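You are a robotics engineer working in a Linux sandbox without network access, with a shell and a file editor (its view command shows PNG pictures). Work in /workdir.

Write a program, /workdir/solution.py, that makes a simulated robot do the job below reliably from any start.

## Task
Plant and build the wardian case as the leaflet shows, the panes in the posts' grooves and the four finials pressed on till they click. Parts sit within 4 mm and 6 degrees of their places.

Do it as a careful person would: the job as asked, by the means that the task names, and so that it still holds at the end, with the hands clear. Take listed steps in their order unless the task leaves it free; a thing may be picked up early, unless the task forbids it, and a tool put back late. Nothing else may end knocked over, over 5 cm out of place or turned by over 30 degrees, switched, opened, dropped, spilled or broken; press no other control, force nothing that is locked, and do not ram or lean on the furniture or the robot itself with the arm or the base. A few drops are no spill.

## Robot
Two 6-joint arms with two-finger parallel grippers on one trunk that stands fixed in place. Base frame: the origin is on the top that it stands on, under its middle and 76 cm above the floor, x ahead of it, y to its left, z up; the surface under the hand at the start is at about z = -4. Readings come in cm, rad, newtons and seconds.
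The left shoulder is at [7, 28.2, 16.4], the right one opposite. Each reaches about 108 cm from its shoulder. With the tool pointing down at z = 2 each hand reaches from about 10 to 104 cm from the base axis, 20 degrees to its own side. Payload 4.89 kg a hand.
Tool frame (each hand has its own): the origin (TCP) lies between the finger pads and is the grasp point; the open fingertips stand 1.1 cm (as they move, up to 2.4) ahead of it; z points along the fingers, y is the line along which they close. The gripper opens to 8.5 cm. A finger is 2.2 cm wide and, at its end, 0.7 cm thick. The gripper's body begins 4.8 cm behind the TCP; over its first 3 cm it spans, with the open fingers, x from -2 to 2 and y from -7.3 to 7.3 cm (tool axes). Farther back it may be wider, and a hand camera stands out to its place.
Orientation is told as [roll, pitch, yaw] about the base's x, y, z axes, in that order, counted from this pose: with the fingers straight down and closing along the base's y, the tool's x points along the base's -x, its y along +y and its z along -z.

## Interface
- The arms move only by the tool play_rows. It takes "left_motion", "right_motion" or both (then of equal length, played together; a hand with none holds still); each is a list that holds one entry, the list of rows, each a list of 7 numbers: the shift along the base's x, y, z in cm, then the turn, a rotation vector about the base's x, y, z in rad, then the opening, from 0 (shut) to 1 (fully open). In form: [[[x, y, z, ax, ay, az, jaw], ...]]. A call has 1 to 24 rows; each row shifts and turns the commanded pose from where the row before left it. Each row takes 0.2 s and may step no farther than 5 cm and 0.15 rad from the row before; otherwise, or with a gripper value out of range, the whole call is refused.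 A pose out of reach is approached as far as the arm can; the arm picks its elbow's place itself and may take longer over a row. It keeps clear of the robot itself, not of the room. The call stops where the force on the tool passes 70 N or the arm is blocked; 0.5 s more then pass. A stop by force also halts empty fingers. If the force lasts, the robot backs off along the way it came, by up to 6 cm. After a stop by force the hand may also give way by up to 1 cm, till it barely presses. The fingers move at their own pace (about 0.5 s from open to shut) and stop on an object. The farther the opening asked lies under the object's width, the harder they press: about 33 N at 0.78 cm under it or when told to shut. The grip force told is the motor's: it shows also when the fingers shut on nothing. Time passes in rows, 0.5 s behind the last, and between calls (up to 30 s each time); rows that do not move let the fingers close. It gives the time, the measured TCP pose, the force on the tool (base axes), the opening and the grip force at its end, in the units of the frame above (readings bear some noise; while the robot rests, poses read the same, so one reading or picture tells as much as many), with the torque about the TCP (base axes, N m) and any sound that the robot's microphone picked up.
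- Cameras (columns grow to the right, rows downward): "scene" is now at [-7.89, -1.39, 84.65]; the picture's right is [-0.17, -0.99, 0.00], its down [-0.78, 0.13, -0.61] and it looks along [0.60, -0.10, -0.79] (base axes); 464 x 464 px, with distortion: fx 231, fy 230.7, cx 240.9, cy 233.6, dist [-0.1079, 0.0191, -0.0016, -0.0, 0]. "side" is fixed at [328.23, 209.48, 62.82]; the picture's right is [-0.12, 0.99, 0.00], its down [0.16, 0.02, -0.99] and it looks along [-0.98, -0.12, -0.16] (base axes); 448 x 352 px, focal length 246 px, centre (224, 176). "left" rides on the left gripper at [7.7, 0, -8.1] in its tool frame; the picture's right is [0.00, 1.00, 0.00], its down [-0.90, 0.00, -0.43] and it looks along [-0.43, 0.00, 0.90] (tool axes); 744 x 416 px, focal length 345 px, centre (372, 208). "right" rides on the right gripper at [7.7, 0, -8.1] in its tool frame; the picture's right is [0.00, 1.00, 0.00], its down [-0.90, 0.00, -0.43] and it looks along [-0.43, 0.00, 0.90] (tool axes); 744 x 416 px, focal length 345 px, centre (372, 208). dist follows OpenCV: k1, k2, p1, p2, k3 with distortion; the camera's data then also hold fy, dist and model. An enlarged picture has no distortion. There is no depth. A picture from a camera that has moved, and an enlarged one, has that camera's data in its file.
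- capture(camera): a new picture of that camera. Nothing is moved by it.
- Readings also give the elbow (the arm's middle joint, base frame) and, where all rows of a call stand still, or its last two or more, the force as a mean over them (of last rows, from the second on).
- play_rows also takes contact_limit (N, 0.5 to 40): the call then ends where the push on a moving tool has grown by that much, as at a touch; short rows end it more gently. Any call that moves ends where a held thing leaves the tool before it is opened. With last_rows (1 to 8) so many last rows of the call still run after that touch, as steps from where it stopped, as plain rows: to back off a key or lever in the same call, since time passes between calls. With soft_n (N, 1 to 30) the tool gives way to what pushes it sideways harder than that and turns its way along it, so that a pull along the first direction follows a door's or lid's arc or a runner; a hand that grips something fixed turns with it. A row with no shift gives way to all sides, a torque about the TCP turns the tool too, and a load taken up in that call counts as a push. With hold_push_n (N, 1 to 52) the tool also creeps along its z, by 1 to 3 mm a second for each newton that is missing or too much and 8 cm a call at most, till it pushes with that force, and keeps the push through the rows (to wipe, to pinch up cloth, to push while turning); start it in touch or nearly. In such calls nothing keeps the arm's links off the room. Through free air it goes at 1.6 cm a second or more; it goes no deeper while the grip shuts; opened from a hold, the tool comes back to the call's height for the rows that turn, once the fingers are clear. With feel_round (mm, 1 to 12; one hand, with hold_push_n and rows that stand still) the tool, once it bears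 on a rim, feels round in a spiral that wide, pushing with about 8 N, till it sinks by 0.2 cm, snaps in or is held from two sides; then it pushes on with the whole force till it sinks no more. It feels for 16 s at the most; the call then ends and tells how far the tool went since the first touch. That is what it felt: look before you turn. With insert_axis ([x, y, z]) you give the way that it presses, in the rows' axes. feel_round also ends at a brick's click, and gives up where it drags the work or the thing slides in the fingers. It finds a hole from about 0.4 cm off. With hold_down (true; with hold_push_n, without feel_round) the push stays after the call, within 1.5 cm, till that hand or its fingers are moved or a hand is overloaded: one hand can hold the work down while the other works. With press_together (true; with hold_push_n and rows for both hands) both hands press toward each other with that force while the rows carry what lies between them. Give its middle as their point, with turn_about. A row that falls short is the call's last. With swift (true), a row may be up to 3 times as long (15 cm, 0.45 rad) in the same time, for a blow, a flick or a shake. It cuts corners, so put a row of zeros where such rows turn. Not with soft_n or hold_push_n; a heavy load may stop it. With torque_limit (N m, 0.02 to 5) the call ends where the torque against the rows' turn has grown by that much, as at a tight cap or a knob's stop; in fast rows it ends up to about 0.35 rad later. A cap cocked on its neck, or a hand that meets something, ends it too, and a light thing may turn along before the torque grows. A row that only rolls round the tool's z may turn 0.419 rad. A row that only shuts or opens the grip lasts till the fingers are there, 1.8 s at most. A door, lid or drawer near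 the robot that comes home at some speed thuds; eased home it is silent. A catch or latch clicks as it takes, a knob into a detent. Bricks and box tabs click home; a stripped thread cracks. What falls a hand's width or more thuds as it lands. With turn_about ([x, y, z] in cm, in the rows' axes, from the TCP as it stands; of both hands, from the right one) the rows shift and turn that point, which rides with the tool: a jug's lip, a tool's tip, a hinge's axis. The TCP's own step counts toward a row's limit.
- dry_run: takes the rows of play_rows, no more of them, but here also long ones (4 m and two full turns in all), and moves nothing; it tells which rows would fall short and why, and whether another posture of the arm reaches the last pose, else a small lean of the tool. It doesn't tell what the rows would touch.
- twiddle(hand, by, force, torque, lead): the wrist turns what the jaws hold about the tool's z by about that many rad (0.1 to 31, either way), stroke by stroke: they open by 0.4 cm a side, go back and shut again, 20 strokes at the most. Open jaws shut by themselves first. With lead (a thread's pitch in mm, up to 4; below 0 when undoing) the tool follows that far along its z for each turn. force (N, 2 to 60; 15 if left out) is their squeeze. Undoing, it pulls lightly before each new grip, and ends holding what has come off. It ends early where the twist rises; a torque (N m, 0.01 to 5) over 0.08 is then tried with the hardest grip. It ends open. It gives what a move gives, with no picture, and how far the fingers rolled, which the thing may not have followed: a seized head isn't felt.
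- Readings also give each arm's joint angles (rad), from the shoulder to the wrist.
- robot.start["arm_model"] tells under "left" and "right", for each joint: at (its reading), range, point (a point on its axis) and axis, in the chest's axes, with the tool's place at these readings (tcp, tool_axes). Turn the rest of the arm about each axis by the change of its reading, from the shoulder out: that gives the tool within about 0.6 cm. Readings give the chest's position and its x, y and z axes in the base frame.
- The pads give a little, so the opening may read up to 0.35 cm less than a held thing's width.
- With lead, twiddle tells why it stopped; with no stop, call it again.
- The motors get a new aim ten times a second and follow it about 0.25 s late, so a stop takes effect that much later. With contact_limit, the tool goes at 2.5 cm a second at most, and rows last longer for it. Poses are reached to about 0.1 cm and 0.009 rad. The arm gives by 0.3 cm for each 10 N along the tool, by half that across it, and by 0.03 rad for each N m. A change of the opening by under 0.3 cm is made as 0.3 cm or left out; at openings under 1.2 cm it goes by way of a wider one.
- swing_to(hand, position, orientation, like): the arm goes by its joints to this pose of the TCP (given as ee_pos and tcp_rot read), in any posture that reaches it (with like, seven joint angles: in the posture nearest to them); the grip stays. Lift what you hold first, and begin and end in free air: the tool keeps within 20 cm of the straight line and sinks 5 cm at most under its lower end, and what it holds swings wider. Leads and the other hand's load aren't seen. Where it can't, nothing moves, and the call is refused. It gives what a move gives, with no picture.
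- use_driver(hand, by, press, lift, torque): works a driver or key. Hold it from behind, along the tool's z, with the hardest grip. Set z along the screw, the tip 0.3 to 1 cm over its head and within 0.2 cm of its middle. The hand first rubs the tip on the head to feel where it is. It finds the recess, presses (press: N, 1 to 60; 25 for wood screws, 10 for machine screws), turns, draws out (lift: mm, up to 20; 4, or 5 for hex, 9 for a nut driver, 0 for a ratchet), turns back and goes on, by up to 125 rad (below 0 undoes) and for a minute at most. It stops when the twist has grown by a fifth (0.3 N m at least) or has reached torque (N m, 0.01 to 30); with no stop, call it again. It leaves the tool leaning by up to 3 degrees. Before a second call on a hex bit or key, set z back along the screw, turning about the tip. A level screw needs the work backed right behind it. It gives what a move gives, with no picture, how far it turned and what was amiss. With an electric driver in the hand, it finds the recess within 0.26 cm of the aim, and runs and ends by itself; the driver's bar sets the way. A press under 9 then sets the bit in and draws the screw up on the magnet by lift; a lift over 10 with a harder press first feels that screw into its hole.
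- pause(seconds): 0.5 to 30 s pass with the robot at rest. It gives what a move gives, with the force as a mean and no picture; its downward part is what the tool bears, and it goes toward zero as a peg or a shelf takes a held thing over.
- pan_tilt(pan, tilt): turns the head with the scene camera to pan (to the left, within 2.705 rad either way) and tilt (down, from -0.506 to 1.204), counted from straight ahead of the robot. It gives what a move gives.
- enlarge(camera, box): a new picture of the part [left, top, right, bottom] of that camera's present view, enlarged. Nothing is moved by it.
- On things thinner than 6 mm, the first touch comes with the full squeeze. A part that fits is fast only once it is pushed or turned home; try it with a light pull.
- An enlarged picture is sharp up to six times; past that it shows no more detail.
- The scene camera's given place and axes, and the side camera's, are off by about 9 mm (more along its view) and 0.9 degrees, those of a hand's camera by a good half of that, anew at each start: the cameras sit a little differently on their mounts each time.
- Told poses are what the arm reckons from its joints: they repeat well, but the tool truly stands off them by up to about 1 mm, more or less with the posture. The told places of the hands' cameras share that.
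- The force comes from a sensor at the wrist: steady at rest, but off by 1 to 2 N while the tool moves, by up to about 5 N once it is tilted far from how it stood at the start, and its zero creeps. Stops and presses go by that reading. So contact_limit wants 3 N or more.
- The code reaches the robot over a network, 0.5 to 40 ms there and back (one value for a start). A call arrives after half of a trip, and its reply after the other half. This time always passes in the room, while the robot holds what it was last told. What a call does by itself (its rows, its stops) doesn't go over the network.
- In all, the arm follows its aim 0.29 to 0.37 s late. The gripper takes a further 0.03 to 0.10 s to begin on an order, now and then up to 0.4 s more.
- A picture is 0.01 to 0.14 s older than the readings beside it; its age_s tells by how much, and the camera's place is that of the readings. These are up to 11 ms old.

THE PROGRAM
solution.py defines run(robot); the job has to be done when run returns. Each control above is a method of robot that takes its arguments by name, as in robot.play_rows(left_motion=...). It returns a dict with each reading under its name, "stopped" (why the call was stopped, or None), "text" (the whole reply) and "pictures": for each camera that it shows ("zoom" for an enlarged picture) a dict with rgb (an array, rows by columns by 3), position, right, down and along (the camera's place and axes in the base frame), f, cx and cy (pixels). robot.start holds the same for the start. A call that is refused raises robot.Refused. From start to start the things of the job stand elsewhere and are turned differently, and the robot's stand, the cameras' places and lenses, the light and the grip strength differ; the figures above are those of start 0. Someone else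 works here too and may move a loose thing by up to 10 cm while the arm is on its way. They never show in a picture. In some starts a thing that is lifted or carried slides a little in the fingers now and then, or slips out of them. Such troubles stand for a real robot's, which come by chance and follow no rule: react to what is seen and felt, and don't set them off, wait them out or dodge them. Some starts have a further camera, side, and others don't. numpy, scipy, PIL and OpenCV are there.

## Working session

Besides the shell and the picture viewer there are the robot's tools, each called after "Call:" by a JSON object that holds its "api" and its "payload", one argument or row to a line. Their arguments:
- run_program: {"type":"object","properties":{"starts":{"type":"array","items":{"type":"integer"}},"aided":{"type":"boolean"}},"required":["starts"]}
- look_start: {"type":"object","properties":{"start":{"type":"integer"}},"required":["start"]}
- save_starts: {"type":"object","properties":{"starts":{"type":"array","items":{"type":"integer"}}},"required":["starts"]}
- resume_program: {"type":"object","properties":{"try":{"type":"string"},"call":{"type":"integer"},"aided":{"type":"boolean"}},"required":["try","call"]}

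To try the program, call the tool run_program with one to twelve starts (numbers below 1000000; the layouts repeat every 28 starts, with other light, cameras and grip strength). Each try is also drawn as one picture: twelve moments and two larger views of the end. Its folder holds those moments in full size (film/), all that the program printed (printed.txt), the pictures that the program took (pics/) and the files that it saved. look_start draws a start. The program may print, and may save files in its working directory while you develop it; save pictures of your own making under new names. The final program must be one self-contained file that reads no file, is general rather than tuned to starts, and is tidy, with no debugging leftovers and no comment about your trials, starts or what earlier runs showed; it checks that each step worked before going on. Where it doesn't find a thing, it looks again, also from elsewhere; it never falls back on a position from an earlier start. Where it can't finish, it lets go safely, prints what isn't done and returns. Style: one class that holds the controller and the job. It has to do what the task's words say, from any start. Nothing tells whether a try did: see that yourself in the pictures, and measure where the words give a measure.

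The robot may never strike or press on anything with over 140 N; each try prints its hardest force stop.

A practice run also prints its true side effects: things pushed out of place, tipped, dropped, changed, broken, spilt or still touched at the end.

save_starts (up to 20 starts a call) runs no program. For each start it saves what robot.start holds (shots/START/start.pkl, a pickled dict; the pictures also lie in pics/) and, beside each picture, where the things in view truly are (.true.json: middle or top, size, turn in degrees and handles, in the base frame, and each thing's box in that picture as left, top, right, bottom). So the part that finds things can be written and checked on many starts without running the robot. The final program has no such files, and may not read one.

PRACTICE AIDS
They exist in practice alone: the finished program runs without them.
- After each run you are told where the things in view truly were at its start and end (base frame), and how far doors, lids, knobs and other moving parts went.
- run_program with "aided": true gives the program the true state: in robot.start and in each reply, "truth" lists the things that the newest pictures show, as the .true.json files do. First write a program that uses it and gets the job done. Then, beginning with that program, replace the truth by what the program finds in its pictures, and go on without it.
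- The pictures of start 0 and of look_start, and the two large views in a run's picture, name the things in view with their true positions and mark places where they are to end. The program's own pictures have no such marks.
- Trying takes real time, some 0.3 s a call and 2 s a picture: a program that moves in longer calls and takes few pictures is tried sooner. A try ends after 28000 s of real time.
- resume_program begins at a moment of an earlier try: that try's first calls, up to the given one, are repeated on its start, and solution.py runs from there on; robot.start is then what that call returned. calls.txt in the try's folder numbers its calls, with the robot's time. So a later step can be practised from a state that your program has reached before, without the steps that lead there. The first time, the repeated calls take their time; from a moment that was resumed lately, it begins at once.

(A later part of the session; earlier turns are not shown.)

```bash
cd /workdir; cat src/c_ctl.py
```

```text
def spot_plinth(view):
    """Likely poses of the plinth: oblongs of its size, darker and redder than the wood on all sides."""
    cell, origin = 0.4, np.array([10.0, -45.0])
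    grid = np.dstack([*np.meshgrid(np.arange(250), np.arange(225)), np.zeros((225, 250))]) * cell
    a, b, shade = np.moveaxis(sample(view.chroma, project(view, grid + (*origin, -1))), 2, 0)
    u, v = np.meshgrid(*[np.arange(-36, 37) * cell] * 2)
    peaks = []

    def mean(field, mask):
        return cv2.filter2D(field, -1, np.float32(mask / mask.sum()))

    for yaw in around(18, math.pi) - math.pi / 2:
        x, y = u * math.cos(yaw) + v * math.sin(yaw), v * math.cos(yaw) - u * math.sin(yaw)
        inner = (np.abs(x) < 7.8) & (np.abs(y) < 5.8)
        sides = [(np.abs(s * x - 10.4) < 1.2) & (np.abs(y) < 6) for s in (1, -1)]
        sides += [(np.abs(s * y - 8.2) < 1.2) & (np.abs(x) < 8) for s in (1, -1)]
        red, dark = mean(a - b, inner), mean(-shade, inner)
        score = sum(np.minimum(np.minimum(red - mean(a - b, side), 0.5 * (dark + mean(shade, side))), 0.2)
                    for side in sides) - np.sqrt(np.abs(mean((a - b) ** 2, inner) - red ** 2))
        for _ in range(3):
            row, column = np.unravel_index(score.argmax(), score.shape)
            peaks.append((score.max(), pose((*(origin + (column * cell, row * cell)), -0.4), Z * yaw)))
            cv2.circle(score, (int(column), int(row)), 20, -9, -1)
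    poses = []
    for _, T in sorted(peaks, key=lambda peak: -peak[0]):
        if all(norm(T[:3, 3] - other[:3, 3]) > 8 for other in poses):
            poses.append(T)
    return poses[:3]


# ---------------------------------------------------------------- grasps

def upright(T):
    return T[2, 2] > 0.9


def levelled(T):
    return pose(T[:3, 3], Z * math.atan2(T[1, 0], T[0, 0]))


def new_part(name, T):
    return Record(name=name, shape=KINDS[name], pose=T, seated=False)


def off_seat(T, seat):
    """How far a pose is beside and over a seat, and how much it leans."""
    shift = T[:3, 3] - seat[:3, 3]
    return norm(shift[:2]), shift[2], norm(T[:3, 2] - seat[:3, 2])


def in_seat(T, seat):
    beside, over, lean = off_seat(T, seat)
    return beside < 0.35 and abs(over) < 0.35 and lean < 0.09


def lowest(shape, T):
    return min(moved(T, points)[:, 2].min() for points, _ in shape.pieces)


def lying(shape, place, angle):
    """The part on its side with its middle over the place and its top toward the angle."""
    return pose_along(place + shape.radius * Z - heading(angle) * shape.middle[2], heading(angle), Z)


def grasps(part):
    """Ways to take the part, the handiest first: the tool's pose, the width held, and a cost."""
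    shape, T, ways = part.shape, part.pose, []

    def add(pad, depth, toward, leans, width=shape.width, cost=0.0):
        """Pads at a point and fingertips deeper by depth; the hand leans toward a direction."""
        toward = heading(math.atan2(toward[1], toward[0]))
        for lean, side in itertools.product(np.radians(leans), (1, -1)):
            z = -Z * math.cos(lean) - toward * math.sin(lean)
            deep = depth(lean) if callable(depth) else depth
            tool = pose_along(pad + z * (deep - fingertip(width)), z, side * toward)
            ways.append(Record(tool=tool, width=width, cost=cost + 0.5 * abs(lean) + 0.1 * side * toward[0]))

    def over_ground(lean):
        return min(0.8, (shape.radius - 0.13 - 1.1 * abs(math.sin(lean))) / math.cos(lean))

    x, y, axis = T[:3, 0], T[:3, 1], T[:3, 2]
    wide = (0, 10, -10, 20, -20, 28, -28, 35, -35, 42, -42)
    if not upright(T):
        if part.name == 'finial':
            add(moved(T, 1.0 * Z), over_ground, axis, (20, 10), cost=-0.3)
            add(moved(T, 0.7 * Z), over_ground, axis, (30,), cost=-0.2)
            add(moved(T, 0.7 * Z), over_ground, axis, (0, -20))
            add(moved(T, 1.35 * Z), over_ground, np.cross(Z, axis), (0, 12, -12), 2.7, 0.9)
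        elif part.name == 'post':
            add(moved(T, 6.6 * Z), over_ground, axis, (35, 25, 15, 0, -20))
        else:
            add(moved(T, 2.75 * Z), over_ground, axis, (45, 35, 55), cost=-0.4)
            add(moved(T, 2.75 * Z), over_ground, axis, (20, 0, -20))
    elif part.name == 'post':
        for toward in (x, y):
            add(moved(T, 6.8 * Z), 0.9, toward, wide)
    elif 'pane' in part.name:
        for along in (0, 2.2, -2.2):
            add(moved(T, (along, 0, 6.6)), 1.2, x, wide, cost=0.08 * abs(along))
    elif part.name == 'frame':
        for rail in (4.65, -4.65):
            add(moved(T, (0, rail, 0)), 0.3, x, (0,), cost=-0.02 * moved(T, rail * Y)[1])
    else:
        height = {'roof': 4.95, 'finial': 0.4}.get(part.name, 1.6)
        for angle in around(12, math.pi):
            add(moved(T, height * Z), 0.0, moved(T, heading(angle)) - T[:3, 3], (0,))
            if part.name in POTS:
                add(moved(T, 2.7 * Z), 0.8, heading(angle), (20, -20), cost=0.3)
    return sorted(ways, key=lambda way: way.cost)


# ---------------------------------------------------------------- the robot and its job

class CaseBuilder:
    HOVER = 7.5      # how far over a grasp the hand stops to look
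    SLIDE = 3.0      # how far a part may have slid down in the fingers before it is measured
    TIGHT = 0.15     # the least room that a plan must leave round the hand
    ROOMY = 0.7      # room beyond which more is no better
    SEEN = 0.45      # the share of an outline that has to match
    BETTER = 0.06    # how much more of it has to match before a part counts as having shifted

    def __init__(self, robot):
        self.robot, self.reply = robot, robot.start
        chest = pose(robot.start['chest position'])
        chest[:3, :3] = np.transpose(robot.start['chest axes'])
        self.arms = {side: self.read_arm(robot.start['arm_model'][side], chest) for side in ('left', 'right')}
        self.lenses = {name: self.read_picture(robot.start['pictures'][name]) for name in ('left', 'scene')}
        self.lenses['left'].pose = inv(self.tool()) @ self.lenses['left'].pose
        self.mount_error = {name: np.eye(4) for name in self.lenses}
        self.board_colour = {name: np.zeros(3, np.float32) for name in self.lenses}
        self.opening = 8.5
        self.sounds = ''
        self.kit = pose((60, 0, -0.4))
        self.parts = []
        self.held = self.grasp = None      # the part in the fingers, and its pose in the tool frame

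    # ------------------------------------------------------------ the arm's model

    @staticmethod
    def read_arm(model, chest):
        used = [i for i, axis in enumerate(model['axis']) if any(axis)]
        axes = np.array(model['axis'])[used] @ chest[:3, :3].T
        tool = pose(model['tcp'])
        tool[:3, :3] = Rotation.from_matrix(np.transpose(model['tool_axes'])).as_matrix()
        return Record(used=used, at=np.array(model['at'])[used], range=np.array(model['range'])[used],
                      points=moved(chest, np.array(model['point'])[used]),
                      axes=axes / norm(axes, axis=1)[:, None], tool=chest @ tool)

    def tool(self, side='left'):
        T = pose(self.reply[side + '_ee_pos'])
        T[:3, :3] = Rotation.from_euler('xyz', self.reply[side + '_tcp_rot']).as_matrix() * (-1, 1, -1)
        return T

    def joints(self):
        return np.array(self.reply['left_joint angles'])[self.arms['left'].used]

    def forward(self, joints, side='left'):
        """The tool's pose at these joint angles, a point on each joint's axis, and the axes."""
        arm, T, points, axes = self.arms[side], np.eye(4), [], []
        for point, axis, angle in zip(arm.points, arm.axes, joints - arm.at):
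            points.append(moved(T, point))
            axes.append(T[:3, :3] @ axis)
            joint = pose(turn=axis * angle)
            joint[:3, 3] = point - joint[:3, :3] @ point
            T = T @ joint
        return T @ arm.tool, np.array(points), np.array(axes)

    def inverse(self, goal):
        """The left arm's joints for a pose, elbow up and well within their ranges; else None."""
        joints, arm = np.array([0.5, 0.3, 1.7, 2.0, math.pi / 2, 0.0]), self.arms['left']
        for _ in range(25):
            T, points, axes = self.forward(joints)
            miss = np.r_[goal[:3, 3] - T[:3, 3], 30 * (goal[:3, 2] - T[:3, 2])]
            if np.abs(miss).max() < 0.02:
                break
            slope = np.c_[np.cross(axes, T[:3, 3] - points), 30 * np.cross(axes, T[:3, 2])][:5]
            change = np.linalg.solve(slope @ slope.T + 0.5 * np.eye(5), slope @ miss)
            joints[:5] += change * min(1, 0.4 / np.abs(change).max())
        else:
            return None
        joints[5] = math.atan2(np.cross(T[:3, 0], goal[:3, 0]) @ axes[5], T[:3, 0] @ goal[:3, 0])
        low, high = arm.range[:, 0] + 0.15, arm.range[:, 1] - 0.15
        low[2], low[4], high[4] = 0.35, 0.4, math.pi - 0.4
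        return joints if ((joints > low) & (joints < high)).all() else None

    def arm_balls(self, T, joints):
        """Balls that cover the wrist and the forearm."""
        points = self.forward(joints)[1]
        wrist = moved(T, np.outer(np.arange(14, 27, 3), -Z))
        links = np.vstack([np.linspace(wrist[-1], points[4], 3), np.linspace(points[4], points[3], 3),
                           np.linspace(points[3], points[2], 6)])
        return np.vstack([np.c_[wrist, [4.1] * len(wrist)], np.c_[links, [6.0] * len(links)]])

    # ------------------------------------------------------------ what is in the way

    def obstacles(self, parts=None, but=None, opaque=False):
        """The fixed things and these parts (else all that are known) as (pose, box) pairs."""
        parts = [p for p in (self.parts if parts is None else parts)
                 if p is not but and p is not self.held and not (opaque and p.shape.clear)]
        return ([(self.kit, b) for b in FIXTURES] + [(p.pose, b) for p in parts for b in p.shape.boxes]
                + [(np.eye(4), b) for b in SURROUNDINGS] + [(self.tool('right'), box((-6, 10.5), 8, (-32, 3)))])

    def room(self, T, joints, opening, boxes, floor=-99.0, load=None):
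        """The least gap between the arm, with its load, and the boxes; the floor may be nearly touched."""
        balls = hand_shape(round(opening, 1)).balls
        if load is not None:
            balls = np.vstack([balls, np.c_[load, np.zeros(len(load))]])
        balls = np.vstack([np.c_[moved(T, balls[:, :3]), balls[:, 3]], self.arm_balls(T, joints)])
        tops = boxes.middle[:, 2] + (np.abs(boxes.axes[:, 2]) * boxes.half).sum(1)
        least = (gaps(balls[:, :3], boxes) - balls[:, 3]).min(1)
        return np.where((tops < floor + 0.25) & (least > -0.05), np.maximum(least, self.ROOMY), least).min()

    def ease(self, tool, opening, boxes, floor, rise):
        """The room left on a way straight down to the tool pose; negative if it is out of reach."""
        joints = self.inverse(tool)
        least = -9.0 if joints is None else self.room(tool, joints, opening, boxes, floor)
        if least < self.TIGHT:
            return least
        if self.inverse(raised(tool, rise)) is None:
            return -9.0
        return min(self.ROOMY, least, *(self.room(raised(tool, h), joints, opening, boxes, floor) for h in (2, 5)))

    def plan_put(self, part, grasp, goals, boxes, spin=True):
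        """The best of the goal poses, in any of the part's like turns, for a part held in this way."""
        shape, ways, best = part.shape, [], None
        for rank, goal in enumerate(goals):
            for angle in around(shape.spins if spin and upright(goal) else 1):
                seat = goal @ pose(turn=Z * angle)
                tool = seat @ inv(grasp)
                backward = max(0.0, -tool[0, 2]) + max(0.0, tool[1, 2])
                ways.append((0.1 * rank + 0.05 * (1 + tool[0, 0]) + 0.3 * backward, seat, tool))
        for cost, seat, tool in sorted(ways, key=lambda way: way[0]):
            if best and self.ROOMY - cost <= best.worth:
                break
            if tool[2, 2] < 0.05:
                room = self.ease(tool, shape.width + 1.3, boxes, lowest(shape, seat), shape.entry + 5)
                if room >= self.TIGHT and (not best or room - cost > best.worth):
                    best = Record(seat=seat, worth=room - cost)
        return best

    def plan(self, part, goals, boxes=None):
        """The best grasp from which the part can be brought to one of the goals, or None."""
        boxes = boxes or solids(self.obstacles(but=part))
        floor, best = lowest(part.shape, part.pose), None
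        for way in grasps(part):
            if best and self.ROOMY - way.cost <= best.worth + 0.1:
                break
            for margin, cost in ((1.7, 0.0), (1.1, 0.15), (0.65, 0.4)):
                room = self.ease(way.tool, way.width + margin, boxes, floor, self.HOVER)
                if room < self.TIGHT or (best and room - cost - way.cost <= best.worth):
                    continue
                put = self.plan_put(part, inv(way.tool) @ part.pose, goals, boxes) if goals else Record(worth=9)
                if not put:
                    break
                worth = min(room - cost, put.worth + 0.3) - way.cost
                if not best or worth > best.worth:
                    best = Record(tool=way.tool, width=way.width, opening=way.width + margin, worth=worth)
        return best

    # ------------------------------------------------------------ moving

    def play(self, steps, side='left', **options):
        """Plays rows of shifts and turns; tells whether a touch ended them."""
        jaw = self.opening / 8.5 if side == 'left' else 1.0
        rows = [[*map(float, step), float(np.clip(jaw, 0, 1))] for step in steps]
        for first in range(0, len(rows), 24):
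            self.reply = self.robot.play_rows(**{side + '_motion': [rows[first:first + 24]]}, **options)
            self.sounds += str(self.reply.get('heard', ''))
            stopped = self.reply['stopped']
            if self.held and self.reply['left_grip_width'] < 0.5 * self.held.shape.width and not self.opening:
                raise Trouble(f'the {self.held.name} slipped from the fingers')
            if stopped and 'as much as was asked' not in stopped:
                raise Trouble(stopped)
            if stopped:
                return True
        return False

    def set_jaws(self, opening):
        self.opening = opening
        self.play(np.zeros((2, 6)))
        return self.reply['left_grip_width']

    def straight(self, goal, stride=2.0, **options):
        step = step_between(self.tool(), goal)
        count = max(1, math.ceil(norm(step[:3]) / stride), math.ceil(norm(step[3:]) / 0.1))
        return self.play([step / count] * count, **options)

    def settle(self, goal, point=(0, 0, 2.4)):
        """Corrects the pose until a point of the tool frame is where the goal has it."""
        for _ in range(3):
            if norm(moved(self.tool(), point) - moved(goal, point)) < 0.05:
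< truncated lines 294-338 >
...tart, self.joints(), opening, boxes, load=load)) - 0.3
        for lift in (0, 3, 6, 10, 15, 20, 26):
            level, stations = min(start[2, 3], goal[2, 3]) + lift, [self.joints()]
            for T in (T for T in (start, goal) if T[2, 3] < level):
                over = (self.inverse(pose((-back, 0, level - T[2, 3])) @ T) for back in (0, 4, 8, 14))
                stations += itertools.islice((joints for joints in over if joints is not None), 1)
            path, poses = self.joint_path(stations + [last])
            if all(self.room(T, joints, opening, boxes, load=load) >= needed for joints, T in zip(path, poses)):
                break
        else:
            raise Trouble('there is no free way')
        self.follow(poses)
        if norm(step_between(self.tool(), goal) * (1, 1, 1, 10, 10, 10)) > 1.5:
            raise Trouble('the arm fell short of its pose')

    def park_right_arm(self):
        """Folds the right arm low beside the board without drawing its elbow back."""
        now = self.arms['right'].at
        stations = [now, (now[0], 0.09, 2.1, 2.19, math.pi / 2, now[0]), (0, 0.09, 2.15, 2.24, math.pi / 2, 0),
                    (-0.03, 0.09, 2.3, 2.2, math.pi / 2, -1.4)]
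        self.follow(self.joint_path(np.array(stations), 'right')[1], 'right')

    # ------------------------------------------------------------ looking

    @staticmethod
    def read_picture(picture):
        T = pose(picture['position'])
        T[:3, :3] = Rotation.from_matrix(np.c_[picture['right'], picture['down'], picture['along']]).as_matrix()
        return Record(rgb=picture['rgb'], pose=T, f=picture['f'],
                      centre=np.array([picture['cx'], picture['cy']]) - 0.5)

    def snap(self, camera, points, most=6.0):
        """A picture, enlarged as far as it still holds the points."""
        lens = self.lenses[camera]
        mount = self.tool() @ lens.pose if camera == 'left' else lens.pose
        pixels = project(Record(pose=mount @ self.mount_error[camera], f=lens.f, centre=lens.centre), points)
        size = np.array(lens.rgb.shape[1::-1])
        low, high = np.clip(pixels.min(0), 0, size), np.clip(pixels.max(0), 0, size)
        half = size / 2 / np.clip((size / (high - low + 1)).min(), 1, most)
        middle = np.clip((low + high) / 2, half, size - half)
        reply = self.robot.enlarge(camera=camera, box=[int(round(v)) for v in (*(middle - half), *(middle + half))])
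        self.sounds += str(reply.get('heard', ''))
        view = self.read_picture(reply['pictures']['zoom'])
        view.camera, view.told = camera, view.pose
        view.pose = view.told @ self.mount_error[camera]
        develop(view, self.board_colour[camera])
        view.balls = self.arm_balls(self.tool(), self.joints())
        view.hand = [(self.tool(), b) for b in hand_shape(round(self.reply['left_grip_width'], 1)).boxes]
        return view

    def aim(self, point, eye, angle=0.0):
        """Points the hand camera at a point from the offset eye, the picture's right toward the angle."""
        camera = pose_along(np.add(point, eye), -np.array(eye) / norm(eye), heading(angle))
        self.travel(camera @ inv(self.lenses['left'].pose), least=2.0)

    def match(self, views, part, guesses, reach, slack, frame=None):
        others = self.obstacles(but=part, opaque=True)
        return fit(views, [solids(others + view.hand) for view in views], part.shape, guesses, reach, slack, frame)

    def views_of(self, shape, poses, margin, cameras=('left', 'scene')):
        points = np.vstack([moved(T, shape.corners) for T in poses])
        points = np.vstack([points + margin * way for way in (X, -X, Y, -Y)])
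        return [self.snap(camera, points, 4.0 if camera == 'left' else 6.0) for camera in cameras]

    def find_kit(self):
        """Finds the plinth in the scene camera, or else from above, and confirms it from near by."""
        plinth = Record(shape=KINDS['plinth'])
        bench = corners(box((25, 100), 35, (-2, -2)))
        for camera, y in (('scene', 0), ('left', 0), ('left', 20), ('left', -15)):
            if camera == 'left':
                self.aim((60, y, -2), (0, 8, 50))
            for self.kit in spot_plinth(self.snap(camera, bench)):
                if self.inverse(raised(self.kit @ pose(turn=Y * math.pi), 15)) is None:
                    continue
                self.aim(self.kit[:3, 3], (0, 6, 30))
                view = self.views_of(plinth.shape, [self.kit], 4, ['left'])[0]
                found = fit([view], [solids(view.hand)], plinth.shape,
                            [pose(shift) @ self.kit for shift in itertools.product((-2, 0, 2), (-2, 0, 2), (0,))],
                            (1.2, 1.2, 1, 0, 0, 0.12), (3, 3, 2, 0.01, 0.01, 0.2))
                if found.support > self.SEEN:
                    self.kit = levelled(found.pose)
                    self.parts = [new_part(name, self.kit @ pose(p)) for name in STORES for p in STORES[name]]
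                    return
        raise Trouble('the plinth was not found')

    def calibrate(self):
        """Solves for the plinth's pose and both cameras' mounts from many views of the plinth's rims."""
        shape, lines = KINDS['plinth'], []

        def watch(camera, spread):
            view = self.views_of(shape, [self.kit], 2 + spread, [camera])[0]
            shifts = itertools.product({-spread, 0, spread}, {-spread, 0, spread}, (0,))
            found = fit([view], [solids(view.hand)], shape, [pose(s) @ self.kit for s in shifts],
                        (1.4, 1.4, 0.8, 0, 0, 0.04), (2, 2, 2, 0.02, 0.02, 0.03))
            lines.extend(found.lines if found.support > self.SEEN else [])

        def residuals(v):
            for line in lines:
                error = v[4:10] if line.view.camera == 'left' else v[10:]
                line.view.pose = line.view.told @ pose(error[:3], error[3:])
            miss = misses(lines, pose(v[:3], Z * v[3])[None])[0] * np.hstack([k.worth for k in lines])
            return np.r_[miss / 0.02, v[4:] / np.repeat((0.4, 0.008, 0.4, 0.008), 3)]

        for along, eye, angle in ((0, (0, 11, 24), 0), (-11, (0, 0, 27), 0), (11, (0, 0, 27), 0),
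                                  (0, (11, 3, 24), -1.3), (0, (0, 0, 27), 1.57), (0, (-19, 0, 19), 1.57),
                                  (0, (-11, 0, 24), 1.57), (0, (-2, -11, 24), 3.0)):
            self.aim(self.kit[:3, 3] + along * X, eye, angle)
            watch('left', 0)
        self.aim(self.kit[:3, 3] + (-10, 22, 0), (-15, 0, 32), 1.57)
        watch('scene', 2.5)
        if len(lines) < 6 or lines[-1].view.camera != 'scene':
            raise Trouble('the cameras could not be calibrated')
        first = np.r_[self.kit[:3, 3], math.atan2(self.kit[1, 0], self.kit[0, 0]), np.zeros(12)]
        v = least_squares(residuals, first, loss='soft_l1', x_scale='jac').x
        self.kit = pose(v[:3], Z * v[3])
        self.mount_error = {'left': pose(v[4:7], v[7:10]), 'scene': pose(v[10:13], v[13:])}
        wood = moved(self.kit, skin(box((-16, 12), (-9, 9), (BOARD, BOARD)), 1.0))
        wood = wood[np.abs((wood - self.kit[:3, 3]) @ self.kit[:3, 0]) > 9.5]
        for camera in self.lenses:
            seen = np.vstack([sample(k.view.chroma, project(k.view, wood)[None])[0]
                              for k in lines if k.view.camera == camera])
            self.board_colour[camera][:2] = np.median(seen[seen[:, 2] >= np.median(seen[:, 2]), :2], 0)

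    def levels(self, place):
        """The heights of the tops on which a thing near this place may rest."""
        x, y, _ = moved(inv(self.kit), place)
        found = []
        for top in TOPS[::-1]:
            inside = min(x - top[0, 0], top[1, 0] - x, y - top[0, 1], top[1, 1] - y)
            if inside > -2.0:
                found.append(self.kit[2, 3] + top[1, 2])
            if inside > 2.0:
                break
        return found

    def resting_poses(self, shape, view, pixel):
        """The ways in which a part that shows at this pixel may stand or lie."""
        poses = []
        for level in self.levels(on_level(view, pixel, self.kit[2, 3] + BOARD + 1)):
            if shape.spins != 4:
                foot = on_level(view, pixel, level + shape.middle[2]) - shape.middle
                poses += [pose(foot, Z * a) for a in around(1 if shape.spins == 24 else 12, math.pi)]
            if shape.radius:
                place = on_level(view, pixel, level + shape.radius) - shape.radius * Z
                poses += [lying(shape, place, a) for a in around(10)]
        return poses

    def lacking(self, name):
        return len(dict(STEPS)[name]) - sum(p.name == name for p in self.parts)

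    def survey(self, needed=()):
        """Looks over the board from above for the parts not yet seated; again if needed ones lack."""
        views = []
        for shift in ((0, 0, 0), (13, -7, 0), (-7, 6, 0)):
            for x, y, eye in ((-29, 5, (0, 0, 36)), (-29, -14, (0, 12, 34)), (-3, -14, (0, 12, 34)),
                              (24, -10, (-14, 14, 30)), (24, 5, (-14, 14, 30)), (-3, 5, (0, 0, 36))):
                point = moved(self.kit, np.add((x, y, BOARD), shift))
                try:
                    self.aim(point - 4 * Y, eye)
                except Trouble:
                    continue
                views.append(self.snap('left', point + corners(box(20, 13, 0))))
            self.parts = [p for p in self.parts if p.seated]
            self.find_parts(views)
            if not any(self.lacking(name) for name in needed):
                return

    def find_parts(self, views):
        def candidate(name, guesses, reach, slack=(3, 3, 0.1, 0.01, 0.01, 0.5)):
            part = new_part(name, guesses[0])
            middle = moved(guesses[0], part.shape.middle)
            off_centre = [np.abs(project(v, middle) / v.rgb.shape[1::-1] - 0.5).max() for v in views]
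            near = [views[i] for i in np.argsort(off_centre)[:3] if off_centre[i] < 0.5]
            found = self.match(near, part, guesses, reach, slack)
            part.pose, part.support = found.pose, found.support
            return part

        def accept(candidates):
            for part in sorted(candidates, key=lambda p: -p.support):
                middle = moved(part.pose, part.shape.middle)[None]
                if part.support > self.SEEN and self.lacking(part.name) and (
                        gaps(middle, solids(self.obstacles())).min() > 0.1):
                    self.parts.append(part)

        for name, places in STORES.items():
            if self.lacking(name):
                accept([candidate(name, [self.kit @ pose(p)], (0.7, 0.7, 0, 0, 0, 0), (0.5, 0.5, 0.1, 0.05, 0.05, 0.02))
                        for p in places])
        name = self.step()
        if name and self.lacking(name):
            accept([candidate(name, [seat], (0.3, 0.3, 0.6, 0, 0, 0), (0.3, 0.3, 0.5, 0.05, 0.05, 0.02))
                    for seat in self.open_seats(name)])
        for name in ('frame', 'roof', *POTS, 'post', 'finial'):
            shape, tried, candidates = KINDS[name], [], []
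            for view in views if self.lacking(name) else ():
                explained = [moved(p.pose, corners(b + np.array([[-0.3], [0.3]])))
                             for p in self.parts for b in p.shape.boxes]
                for pixel in blobs(view, shape.pieces[0][1], explained, 0.6 * (view.f / 36) ** 2):
                    guesses = self.resting_poses(shape, view, pixel)
                    place = on_level(view, pixel, self.kit[2, 3] + BOARD + 1)
                    if guesses and all(norm(place - other) > 1.0 for other in tried):
                        tried.append(place)
                        spread = 1.0 if name == 'finial' else 2.2
                        turn = 0.35 if shape.radius else 0.14
                        candidates.append(candidate(name, guesses, (spread, spread, 0, 0, 0, turn)))
            accept(candidates)

    def locate(self, part):
        """Measures a resting part from near by; tells by how much it is off from where it was thought."""
        shape, guesses = part.shape, [part.pose]
        middle = moved(part.pose, shape.middle)
        if not upright(part.pose):
            guesses.append(pose(middle, Z * math.pi) @ pose(-middle) @ part.pose)
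        if shape.spins == 24 and not part.seated:
            floor = lowest(shape, part.pose)
            guesses += [raised(T, z - floor) for z in self.levels(middle) if abs(z - floor) > 0.6 for T in guesses]
        reach, slack = (1.2, 1.2, 0, 0, 0, 0.15), (2, 2, 0.05, 0.003, 0.003, 0.15)
        if upright(part.pose) and shape.spins == 24:
            reach = (1.2, 1.2, 0, 0, 0, 0)
        elif upright(part.pose) and part.name == 'post':
            reach, slack = (0.3, 0.3, 0, 0.1, 0.1, 0), (0.2, 0.2, 0.05, 0.05, 0.05, 0.03)
        elif 'pane' in part.name:
            reach, slack = (0, 0.3, 0, 0.05, 0, 0.02), (0.03, 0.2, 0.03, 0.02, 0.003, 0.02)
        frame = levelled(part.pose) if upright(part.pose) else None
        found = self.match(self.views_of(shape, [part.pose], 2.0, ['left']), part, guesses, reach, slack,
                           frame if len(guesses) == 1 else None)
        if found.support < self.SEEN:
            raise Trouble(f'the {part.name} is not where it was')
        before, part.pose = part.pose, found.pose
        if upright(part.pose):      # the fingers will set it straight about the place where they grip
            grip = 0.65 * shape.corners[:, 2].max() * Z
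            part.pose = levelled(part.pose @ pose(grip)) @ pose(-grip)
        return norm(moved(part.pose, shape.corners) - moved(before, shape.corners), axis=1).max()

    def verify(self, part, guesses, reach, slack, frame):
        """The part's pose: the first guess, unless another pose fits new pictures clearly better."""
        views = self.views_of(part.shape, guesses[:3], 1.0)
        still = self.match(views, part, guesses[:1], np.zeros(6), (0.04, 0.04, 0.04, 0.005, 0.005, 0.008))
        free = self.match(views, part, guesses, reach, slack, frame)
        if max(still.support, free.support) < self.SEEN - 0.15:
            raise Trouble(f'the {part.name} does not show where it should be')
        return free.pose if free.support > still.support + self.BETTER else guesses[0]

    def measure_held(self):
        """Measures how the part lies in the fingers, in which it may have slid down or turned."""
        part, tool = self.held, self.tool()
        expected = tool @ self.grasp
        closing = tool[:3, 1]
        pads = pose_along(moved(tool, 1.5 * Z), Z, np.cross(closing, Z))
        twist = 0.01 if part.name == 'post' or 'pane' in part.name else 0.08
        sag = 0.08 if part.name == 'frame' else 0.01
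        part.pose = self.verify(part, [raised(expected, -slid) for slid in (0, 1, 2, 3, 4)],
                                (0.3, 0.05, 0.6, sag, 0.15, twist), (0.2, 0.05, 1, sag, 0.08, twist), pads)
        self.grasp = inv(tool) @ part.pose
```

```bash
cd /workdir; cat src/d_job.py; cat src/hooks.py; cat src/build.sh
```

```text
    # ------------------------------------------------------------ handling

    def take(self, part, goals):
        """Grips a part in a way that suits the goals, looking again on the way to it."""
        for _ in range(4):
            plan = self.plan(part, goals)
            if not plan:
                raise Trouble(f'there is no room to take the {part.name}')
            grasp, self.opening = inv(plan.tool) @ part.pose, plan.opening
            self.travel(raised(plan.tool, self.HOVER))
            if self.locate(part) > 0.7:
                continue
            tool = part.pose @ inv(grasp)
            self.straight(raised(tool, self.HOVER - 0.5))
            touched = self.straight(raised(tool, 1.0), 0.5, contact_limit=4)
            if not touched:
                self.settle(raised(tool, 1.0))
                touched = self.lower(1.0, 4) and self.tool()[2, 3] > tool[2, 3] + 0.3
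            if touched or self.locate(part) > 0.5:
                self.straight(raised(self.tool(), self.HOVER))
                continue
            if abs(self.set_jaws(0.0) - plan.width) > 0.1 + 0.15 * plan.width:
                self.set_jaws(plan.opening)
                raise Trouble(f'the fingers missed the {part.name}')
            self.held, self.grasp = part, inv(tool) @ part.pose
            return
        raise Trouble(f'the {part.name} could not be reached')

    def release(self):
        part, self.held = self.held, None
        self.set_jaws(self.reply['left_grip_width'] + 1.3)
        self.straight(raised(self.tool(), 1.0), 0.5)
        self.straight(raised(self.tool(), self.HOVER - 1.0))
        return part

    def pick_up(self, part, goals):
        self.take(part, goals)
        start = self.tool()
        self.straight(raised(start, 2.0), 0.5)
        self.straight(raised(start, self.HOVER), 1.5)

    def show_held(self, seat):
        """Holds the part well over its seat, turned so that the scene camera sees much of it."""
        shape, lens, ways = self.held.shape, self.lenses['scene'], []
        others = self.obstacles(opaque=True)
        load = self.load(self.SLIDE)
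        for angle in (0, 0.7, -0.7, 1.4, -1.4):
            for height in np.arange(shape.entry + 3.5, 22, 2.0):
                T = raised(pose(seat[:3, 3], Z * angle) @ pose(-seat[:3, 3]) @ seat, height)
                tool = T @ inv(self.grasp)
                joints = self.inverse(tool)
                if joints is None:
                    break
                if self.room(tool, joints, shape.width, solids(self.obstacles()), load=load) > 1.5:
                    view = Record(**vars(lens), balls=self.arm_balls(tool, joints))
                    hand = [(tool, b) for b in hand_shape(round(shape.width, 1)).boxes]
                    shown = len(outline(view, shape, T, solids(others + hand), 0.2).points)
                    face_on = 0.4 + abs(tool[:3, 1] @ lens.pose[:3, 2])
                    ways.append(((5 + shown) * face_on * (1 - 0.05 * np.abs(joints - self.joints()).max()), tool))
                    break
        if not ways:
            raise Trouble(f'there is no room over the seat of the {self.held.name}')
        self.travel(max(ways, key=lambda way: way[0])[1], slid=self.SLIDE)

    def put(self, goals):
        """Lowers the held part into one of the goals, feels it seat, and lets go."""
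        part, boxes = self.held, solids(self.obstacles())
        for aside in ((0, 0), (0, 0), (0.15, 0), (-0.15, 0), (0, 0.15), (0, -0.15)):
            plan = self.plan_put(part, self.grasp, goals, boxes)
            if plan:
                self.show_held(plan.seat)
                self.measure_held()
                plan = (self.plan_put(part, self.grasp, [plan.seat], boxes, spin=False)
                        or self.plan_put(part, self.grasp, goals, boxes))
            if not plan:
                raise Trouble(f'there is no room to set the {part.name} down')
            seat = plan.seat
            above = part.shape.entry + 0.5 if upright(seat) else 0.8
            tool = pose((*aside, above)) @ seat @ inv(self.grasp)
            self.travel(raised(tool, 3.0))
            touched = self.straight(tool, 0.3, contact_limit=4)
            if not touched:
                self.settle(tool, self.grasp[:3, 3])
                touched = self.lower(above + 0.4, 6, 1.5)
            if 'pane' not in part.name and not (touched and abs(off_seat(self.tool() @ self.grasp, seat)[1]) < 0.25):
                self.measure_held()
            beside, over, _ = off_seat(self.tool() @ self.grasp, seat)
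            if beside < 0.4 and over < max(0.35, 0.45 * (above - 0.5)):
                self.release()
                part.pose = self.verify(part, [seat], (0.4, 0.4, 0.5, 0.08, 0.08, 0.03),
                                        (0.1, 0.1, 0.2, 0.02, 0.02, 0.02), seat)
                return
            self.straight(raised(self.tool(), above + 3.0 - over), 0.7)
        raise Trouble(f'the {part.name} does not go into its seat')

    def free_places(self, part, standing):
        """Poses for the part on the open end of the board, the roomiest places first."""
        boxes = solids(self.obstacles(but=part)[len(TOPS) - 1:])
        grid = moved(self.kit, np.array(list(itertools.product(range(-34, -13, 2), range(-16, 7, 2), [BOARD]))))
        worth = np.minimum(gaps(grid + Z, boxes).min(0), 9) - 0.02 * norm(grid - part.pose[:3, 3], axis=1)
        places = []
        for place in grid[np.argsort(-worth)]:
            if all(norm(place - other) > 5 for other in places):
                places.append(place)
        if standing:
            return [pose(place) for place in places[:3]]
        return [lying(part.shape, place, a) for place in places[:2] for a in around(8)]

    def set_aside(self, part, seats, boxes=None):
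        """Moves a part to an open place from which it can be brought to its seat."""
        for standing in (True, False) if part.name != 'finial' or upright(part.pose) else (False,):
            if part.name == 'post' and standing:
                continue
            goals = (T for T in self.free_places(part, standing)
                     if self.plan(new_part(part.name, T), seats, boxes))
            goals = list(itertools.islice(goals, 3))
            if goals and self.plan(part, goals):
                self.pick_up(part, goals)
                self.put(goals)
                return True
        return False

    # ------------------------------------------------------------ the job

    def open_seats(self, name):
        """The seats for parts of this kind that are still empty."""
        seats = [self.kit @ T for T in dict(STEPS)[name]]
        frames = [p.pose for p in self.parts if p.name == 'frame' and p.seated]
        if frames and name == 'roof':
            seats = [raised(levelled(frames[0]), seats[0][2, 3] - frames[0][2, 3])]
        return [T for T in seats if not any(p.seated and p.name == name and norm(p.pose[:3, 3] - T[:3, 3]) < 2
                                            for p in self.parts)]

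    def step(self):
        """The first kind of part that is not yet all in place."""
        return next((name for name, _ in STEPS if self.open_seats(name)), None)

    def make_room(self):
        """Moves away a finial that the built case would shut in; tells whether it did."""
        staying = [p for p in self.parts if p.name in ('finial', 'roof') and not p.seated]
        case = (self.kit, box(8.1, 6.1, (0, 10)))
        for part in [p for p in staying if p.name == 'finial']:
            boxes = solids(self.obstacles([p for p in staying if p is not part]) + [case])
            if not self.plan(part, None, boxes) and self.set_aside(part, self.open_seats('finial'), boxes):
                return True
        return False

    def click_home(self, part):
        """Takes a finial that sits on its pin from above, and presses it down until it clicks."""
        self.take(part, None)
        for force in (22, 30, 38):
            if 'snap' not in self.sounds:
                self.play([(0, 0, -0.08, 0, 0, 0)] * 24, contact_limit=force)
        self.release()
        if 'snap' not in self.sounds:
            raise Trouble('a finial did not click')

    def seat_one(self, name):
        """Brings one part of this kind a stage nearer to being fixed in its seat, if one is left."""
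        seats = self.open_seats(name)
        if not seats:
            return False
        loose = sorted((p for p in self.parts if p.name == name and not p.seated), key=lambda p: p.pose[0, 3])
        if not loose:
            raise Trouble(f'no {name} was found')
        for part in loose:
            if any(in_seat(part.pose, seat) for seat in seats):
                if name == 'finial':
                    self.click_home(part)
                part.seated = True
                return True
        for part in loose:
            if self.plan(part, seats):
                self.pick_up(part, seats)
                self.sounds = ''
                self.put(seats)
                return True
        if not any(part.shape.radius and self.set_aside(part, seats) for part in loose):
            raise Trouble(f'there is no room to take the {name}')
        return True

    def back_off(self):
        """Sets down whatever is still held, and rises clear."""
        if self.held and self.reply['left_grip_width'] > 0.5 * self.held.shape.width:
            self.lower(25, 4, 0.1)
        self.held = None
        self.set_jaws(self.reply['left_grip_width'] + 1.3)
        self.straight(raised(self.tool(), self.HOVER))

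    def persist(self, action, needed):
        """Repeats an action while it finds work; after a trouble the board is looked over anew."""
        troubles = 0
        for _ in range(40):
            try:
                if not action():
                    return
            except Trouble as trouble:
                troubles += 1
                if troubles > 6:
                    raise
                print('looking again:', trouble)
                self.back_off()
                self.survey(needed)
        raise Trouble('the work makes no headway')

    def build(self):
        self.park_right_arm()
        self.find_kit()
        self.calibrate()
        self.survey(dict(STEPS))
        for name, _ in STEPS:
            if name in (POTS[0], 'post', 'long pane'):
                self.persist(self.make_room, ['finial'])
            self.persist(functools.partial(self.seat_one, name), [name])

    def run(self):
        try:
            self.build()
        except (Trouble, self.robot.Refused) as trouble:
            undone = ', '.join(name for name, _ in STEPS if self.open_seats(name))
            print(f'stopped: {trouble}; not done: {undone}')
            with contextlib.suppress(Trouble, self.robot.Refused):
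                self.back_off()


def run(robot):
    CaseBuilder(robot).run()


# ======== dev hooks
import pickle as _pk, time as _tm, traceback as _tb
np.set_printoptions(precision=2,suppress=True,linewidth=200)
_LF=open('log.txt','w'); _S=Record(me=None,views=[],fits=[],states=[],truth=[],depth=0,t0=_tm.process_time())
def L(*a): print('%6.1f'%(_S.me.reply['time_s'] if _S.me else 0),' '*_S.depth+' '.join(map(str,a)),file=_LF,flush=True)
_S.off=np.zeros(3)
def _dump(): _pk.dump(dict(views=_S.views,fits=_S.fits,states=_S.states,kit=_S.me.kit,off=_S.off),open('log.pkl','wb'))
class _Robot:
    def __init__(s,r): s._r=r; s.start=r.start; s.Refused=r.Refused; s.n=0
    def __getattr__(s,k):
        def f(**a):
            r=getattr(s._r,k)(**a); s.n+=1
            if 'truth' in r and k=='enlarge': _S.truth=r['truth']
            if k=='play_rows':
                x={q:v for q,v in r.items() if not q.startswith(('time_s','left_','right_','chest','head ','stopped','text','pictures','truth','left joints','right joints','stops so far'))}
                if x or r['stopped']: L('EV',s.n,str(r['stopped'])[:75],x,r['left_ee_pos'],'F',r['left_ft_force'],'w',r['left_grip_width'])
            return r
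        return f
_snap=CaseBuilder.snap
def snap(self,*a,**k):
    v=_snap(self,*a,**k); v.id=len(_S.views); v.truth=_S.truth
    _S.views.append(dict({q:getattr(v,q) for q in('pose','told','f','centre','camera','balls','hand','truth')},ref=self.board_colour[v.camera].copy(),call=self.robot.n)); return v
CaseBuilder.snap=snap
_fit=fit
def _caller():
    n=[f.name for f in _tb.extract_stack() if f.name not in('g','fit','match','_caller')]
    return n[-1] if n[-1]!='verify' else ('look' if n[-2]=='put' else 'lift' if n[-3]=='pick_up' else 'held')
_NM={'red pot':'nerve','green pot':'fern','yellow pot':'pep','long pane':'long glass','short pane':'short glass'}
_H={'post':5.85,'long pane':4.2,'short pane':4.2,'frame':0.4,'roof':3.2,'finial':1.35,'red pot':3.0,'green pot':3.4,'yellow pot':3.1,'plinth':-1.2,'pin':0}
def fit(views,blockers,shape,guesses,reach,slack,frame=None):
    t=_tm.process_time(); r=_fit(views,blockers,shape,guesses,reach,slack,frame); name=[k for k,v in KINDS.items() if v is shape][0]
    c=moved(r.pose,Z*_H[name]); T=[t for v in views for t in v.truth if _NM.get(name,name) in t['name']]; e=''
    if T: T=min(T,key=lambda t:norm(c-t['centre'])); e='err %s tyaw %s tilt %s'%(c-T['centre']-_S.off,T['yaw'],T['tilt'])
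    _S.fits.append(dict(name=name,views=[v.id for v in views],blockers=[vars(b) for b in blockers],guesses=guesses,reach=reach,slack=slack,frame=frame,pose=r.pose,support=r.support,truth=T,caller=_caller()))
    ax=r.pose[:3,0 if upright(r.pose) else 2]
    if _S.fits[-1]['caller'] not in('candidate','watch','calibrate') : L('fit#%d'%(len(_S.fits)-1),_S.fits[-1]['caller'][:4]+('' if np.any(reach) else '0'),name,'sup %.2f'%r.support,[len(k.points) for k in r.lines],c,'yaw %.1f tilt %.1f'%(math.degrees(math.atan2(ax[1],ax[0])),math.degrees(math.acos(min(1,r.pose[2,2])))),e,'%.1fs'%(_tm.process_time()-t))
    return r
def _wrap(n):
    f=getattr(CaseBuilder,n)
    def g(self,*a,**k):
        L(n,'call',self.robot.n,*[getattr(x,'name',x) for x in a if isinstance(x,(str,Record)) and (isinstance(x,str) or hasattr(x,'name'))]); _S.depth+=1
        try: r=f(self,*a,**k)
        except Trouble as e:
            if not hasattr(e,'seen'):
                L('TROUBLE',n,e); e.seen=1; _S.states.append(dict(kit=self.kit,parts=[(p.name,p.pose,p.seated,p is self.held) for p in self.parts],grasp=self.grasp,opening=self.opening,reply={k:v for k,v in self.reply.items() if k.startswith(('left_','right_'))}))
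            raise
        finally: _S.depth-=1
        if n=='calibrate':
            tp=[t for v in _S.views for t in v['truth'] if 'plinth' in t['name']]; tp2=[t for v in _S.views for t in v['truth'] if 'top frame' in t['name']]
            if tp: _S.off=self.kit[:3,3]-tp[0]['centre']-1.2*Z
            elif tp2: _S.off=self.kit[:3,3]-tp2[0]['centre']-(0,15.8,.8)
        if n=='calibrate': L('kit',self.kit[:3,3],'yaw %.2f'%math.degrees(self.kit[1,0]),{k:(v[:3,3],np.degrees(cv2.Rodrigues(v[:3,:3])[0].ravel())) for k,v in self.mount_error.items()},self.board_colour)
        if n=='survey': L('parts',[(p.name,moved(p.pose,p.shape.middle).round(1).tolist()) for p in self.parts if not p.seated and p.name not in STORES],'lacking',{n:self.lacking(n) for n,_ in STEPS if self.lacking(n)})
        if n=='take': L(' tool',self.tool()[:3,3],'z',self.tool()[:3,2],'x',self.tool()[:3,0],'w',self.reply['left_grip_width'],self.reply['left_grip_force'])
        if n=='survey': _dump()
        return r
    setattr(CaseBuilder,n,g)
for _n in ('find_kit','calibrate','survey','take','put','set_aside','seat_one','click_home','back_off','make_room'): _wrap(_n)
def run(robot):
    me=_S.me=CaseBuilder(_Robot(robot))
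    try: me.run()
    finally: _dump(); L('cpu',_tm.process_time()-_S.t0)
#!/bin/bash
cd /workdir/src; cat a_geom.py b_vis.py c_ctl.py d_job.py > ../dev/main.py
if [ "$1" = final ]; then cp ../dev/main.py ../solution.py; else cat ../dev/main.py hooks.py $1 > ../solution.py; fi
python3 -m py_compile ../solution.py
```

```bash
cd /workdir; sed -n 288,342p src/c_ctl.py; cat dev/sim.py; cat dev/lg.py; cat dev/off.py; ls; ls dev; ls tries* 2>/dev/null | tail -20
```

```text
        return self.play([step / count] * count, **options)

    def settle(self, goal, point=(0, 0, 2.4)):
        """Corrects the pose until a point of the tool frame is where the goal has it."""
        for _ in range(3):
            if norm(moved(self.tool(), point) - moved(goal, point)) < 0.05:
                break
            self.straight(goal)

    def lower(self, depth, limit, slow=1.0):
        """Goes down until it touches, slowly over the first and the last stretch."""
        ends = min(depth / 2, slow)
        quick = math.ceil((depth - 2 * ends) / 0.35)
        drops = [ends / math.ceil(ends / 0.1)] * math.ceil(ends / 0.1)
        drops = drops + [(depth - 2 * ends) / max(quick, 1)] * quick + drops
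        return self.play([(0, 0, -drop, 0, 0, 0) for drop in drops], contact_limit=limit)

    def joint_path(self, stations, side='left'):
        path = [stations[0]]
        for a, b in zip(stations, stations[1:]):
            way = step_between(self.forward(a, side)[0], self.forward(b, side)[0])
            count = math.ceil(max(np.abs(b - a).max() / 0.1, norm(way[:3]) / 3, 1))
            path += list(np.linspace(a, b, count + 1)[1:])
        return path, [self.forward(joints, side)[0] for joints in path]

    def follow(self, poses, side='left'):
        """Follows a path of the arm's model, and makes up on the way for its offset at the start."""
        offset = step_between(self.tool(side), poses[0]) / (len(poses) - 1)
        steps = []
        for a, b in zip(poses, poses[1:]):
            step = step_between(a, b) + offset
            count = math.ceil(max(norm(step[:3]) / 4.5, norm(step[3:]) / 0.14, 1))
            steps += [step / count] * count
        self.play(steps, side)

    def load(self, slid=0.0):
        """Points on the held part in the tool frame, also where it would be had it slid down."""
        points = moved(self.grasp, np.vstack([skin(b, 1.5) for b in self.held.shape.boxes]))
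        return np.vstack([points, points - slid * self.tool()[2, :3]])

    def travel(self, goal, least=-0.2, slid=0.0):
        """Goes to a pose by the lowest way on which the arm and its load keep clear of everything."""
        start, last = self.tool(), self.inverse(goal)
        if last is None:
            raise Trouble('a pose is out of reach')
        boxes, load = solids(self.obstacles()), self.load(slid) if self.held else None
        opening = max(self.reply['left_grip_width'], self.opening)
        there = self.room(goal, last, opening, boxes, load=load)
        if there < least:
            raise Trouble('a pose is too tight')
        needed = min(2.3, there, self.room(start, self.joints(), opening, boxes, load=load)) - 0.3
        for lift in (0, 3, 6, 10, 15, 20, 26):
            level, stations = min(start[2, 3], goal[2, 3]) + lift, [self.joints()]
            for T in (T for T in (start, goal) if T[2, 3] < level):
                over = (self.inverse(pose((-back, 0, level - T[2, 3])) @ T) for back in (0, 4, 8, 14))
from off import *
class FakeRobot:
    class Refused(Exception): pass
    def __init__(s,S): s.start=pickle.load(open(f'/workdir/shots/{S}/start.pkl','rb'))
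def builder(S=3,kit=None):
    b=CaseBuilder(FakeRobot(S)); b.reply=dict(b.reply)
    T=b.forward(np.array((-0.03,0.09,2.3,2.2,math.pi/2,-1.4)),'right')[0]
    b.reply['right_ee_pos']=T[:3,3]; b.reply['right_tcp_rot']=Rotation.from_matrix(T[:3,:3]*(-1,1,-1)).as_euler('xyz')
    b.kit=pose((62.5,3.2,-0.4)) if kit is None else kit
    b.parts=[new_part(n,b.kit@pose(p)) for n in STORES for p in STORES[n]]
    return b
def restore(run,k=0):
    R=Run(run); st=R.log['states'][k]; b=builder(int(run.split('start')[1])%28,st['kit']); b.parts=[]
    b.reply.update(st['reply']); b.grasp=st['grasp']; b.opening=st['opening']
    for n,T,s,h in st['parts']:
        p=new_part(n,T); p.seated=s; b.parts.append(p)
        if h: b.held=p
    return b
def why(b,part,boxes):
    """the room for each way, and which box limits it"""
    floor=lowest(part.shape,part.pose)
    for w in grasps(part):
        j=b.inverse(w.tool)
        if j is None: print('  cost %.2f'%w.cost,w.tool[:3,2],'unreachable'); continue
        balls=hand_shape(round(w.width+.65,1)).balls; B=np.vstack([np.c_[moved(w.tool,balls[:,:3]),balls[:,3]],b.arm_balls(w.tool,j)])
        g=gaps(B[:,:3],boxes)-B[:,3]; tops=boxes.middle[:,2]+(np.abs(boxes.axes[:,2])*boxes.half).sum(1); g[(tops<floor+.25)&(g.min(1)>-.05)]=9
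        i,k=np.unravel_index(g.argmin(),g.shape)
        print('  cost %.2f w %.1f'%(w.cost,w.width),w.tool[:3,2],'room %.2f'%g.min(),'box',boxes.middle[i],boxes.half[i],'ball',balls[k] if k<len(balls) else 'arm')
import sys,re
# lg.py RUN [t0 t1] [q]: compact log; q = only the noteworthy lines
r=sys.argv[1]; a=[x for x in sys.argv[2:] if x!='q']; q='q' in sys.argv; t0,t1=(map(float,a) if a else (0,1e9)); prev=None; last=''
for l in open(f'/workdir/runs/{r}/log.txt'):
    try: t=float(l.split()[0])
    except: continue
    if not t0<=t<=t1: continue
    l=re.sub(r'\s+',' ',l.strip()).replace('[ ','[').replace(' ]',']').replace('stopped in ','').replace('(left hand): the force on the tool changed by as much as','touch')
    m=re.match(r'(\S+) fit#(\d+) (\w+) (.*?) sup (\S+) (\[.*?\]) (\[.*?\]) yaw (\S+) tilt (\S+)(?: err (\[.*?\]) tyaw (\S+) tilt (\S+))?',l)
    if m:
        e=max(abs(float(x)) for x in m[10][1:-1].split()) if m[10] else 0
        if m[3].endswith('0'): prev=float(m[5]); continue
        used=prev is None or float(m[5])>prev+0.06
        s=f"{t:.0f} #{m[2]} {m[3]} {m[4]} {'' if prev is None else '%.2f/'%prev}{m[5]} {m[6]}"+(f" {m[7]} yaw {m[8]} tilt {m[9]} err {m[10]} {m[11]} {m[12]}" if used else '')
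        note=(prev is not None and used) or (used and e>0.17) or max(prev or 0,float(m[5]))<0.47; prev=None
        if note or not q: print(s)
    elif 'seat_one' in l and 'TROUBLE' not in l or ' put call' in l or 'make_room call' in l: continue
    elif q and (' tool ' in l or 'touch {}' in l or 'take call' in l or ' kit ' in l or 'find_kit' in l or 'calibrate' in l or 'survey call' in l or 'lacking {}' in l or 'snap' in l or 'click_home call' in l): continue
    else: print(l[:230])
import sys,glob,pickle,cv2,numpy as np
sys.path.insert(0,'/workdir/dev')
import main
from main import *
np.set_printoptions(precision=2,suppress=True,linewidth=200)
class Run:
    def __init__(s,name):
        s.dir='/workdir/runs/'+name; s.log=pickle.load(open(s.dir+'/log.pkl','rb'))
        s.files=sorted(glob.glob(s.dir+'/pics/*_zoom.png'),key=lambda f:int(f.split('/')[-1].split('_')[0])); s.cache={}; s.fits=s.log['fits']; s.kit=s.log['kit']
    def view(s,i):
        if i not in s.cache:
            v=Record(**s.log['views'][i]); v.id=i; v.rgb=cv2.imread(s.files[i])[...,::-1].copy(); v.maps={}
            develop(v,v.ref); s.cache[i]=v
        return s.cache[i]
    def refit(s,i,**k):
        f=dict(s.fits[i]); f.update(k)
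        return fit([s.view(j) for j in f['views']],[Record(**b) for b in f['blockers']],KINDS[f['name']],f['guesses'],f['reach'],f['slack'],f['frame'])
def crop(v,shape,T,line=None,size=420,plain=False,colour=None,margin=0.8):
    p=project(v,moved(T,shape.corners)); sc=v.f/norm(moved(T,shape.middle)-v.pose[:3,3])
    c=(p.min(0)+p.max(0))/2; h=(p.max(0)-p.min(0)).max()/2+margin*sc; k=size/(2*h)
    M=np.array([[k,0,size/2-k*c[0]],[0,k,size/2-k*c[1]]])
    src=v.rgb[...,::-1] if not colour else np.uint8(255*likeness(v,colour))[...,None].repeat(3,2)
    im=cv2.warpAffine(np.ascontiguousarray(src),M,(size,size),flags=cv2.INTER_CUBIC)
    if line is not None and not plain:
        q=project(v,moved(T,line.points))
        miss=np.abs(((q-line.edges)*line.normals).sum(1))/line.scale
        for a,e,w,m in zip(q,line.edges,line.worth,miss):
            cv2.circle(im,tuple(np.int32((a*k+M[:,2])*8)),9,(0,255,0) if w>0.5 and m<0.09 else (0,0,255),-1,cv2.LINE_AA,3)
    cv2.putText(im,'v%d %s %.0fpx/cm'%(v.id,v.camera,sc),(3,14),0,0.45,(0,255,255),1)
    return im
def montage(ims,cols,out='/tmp/a.png'):
    h=max(i.shape[0] for i in ims); w=max(i.shape[1] for i in ims); rows=-(-len(ims)//cols); M=np.zeros((rows*h,cols*w,3),np.uint8)
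    for k,i in enumerate(ims): M[k//cols*h:k//cols*h+i.shape[0],k%cols*w:k%cols*w+i.shape[1]]=i
    cv2.imwrite(out,M)
def overlay(R,i,size=400,logged=False,mode=''):
    f=R.fits[i]; shape=KINDS[f['name']]; r=R.refit(i) if not logged else None; T=f['pose'] if logged else r.pose; ims=[]
    for j,b in zip(f['views'],f['blockers']):
        v=R.view(j); k=outline(v,shape,T,Record(**b),0.12); k=find_edges(k,T,0.12) if len(k.points) else None
        im=crop(v,shape,T,k,size); cv2.putText(im,'#%d %s %.2f'%(i,f['name'],f['support'] if logged else r.support),(3,30),0,0.45,(0,255,255),1); ims.append(im)
        if 'p' in mode: ims.append(crop(v,shape,T,None,size))
        if 'c' in mode: ims.append(crop(v,shape,T,k,size,colour=(shape.pieces or shape.marks)[0][1]))
    return ims
if __name__=='__main__':
    # off.py RUN cols size mode fitids...   (vN = whole view; mode l logged, p plain too, c colour map too)
    R=Run(sys.argv[1]); cols,size,mode=int(sys.argv[2]),int(sys.argv[3]),sys.argv[4]; ims=[]
    for a in sys.argv[5:]:
        if a[0]=='v':
            im=R.view(int(a[1:])).rgb[...,::-1].copy(); im=cv2.resize(im,None,fx=size/im.shape[1],fy=size/im.shape[1],interpolation=cv2.INTER_AREA); cv2.putText(im,a,(3,14),0,0.5,(0,255,255),1); ims.append(im)
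        else: ims+=overlay(R,int(a),size,'l' in mode,mode)
    montage(ims,cols)
__pycache__
dev
pics
runs
shots
solution.py
src
start0
tab.py
base.py
base2.py
base3.py
bench.py
boxes.py
cal1.py
dims.py
ed.py
kin.py
lg.py
main.py
mont.py
off.py
show.py
sim.py
util.py
vis.py
```

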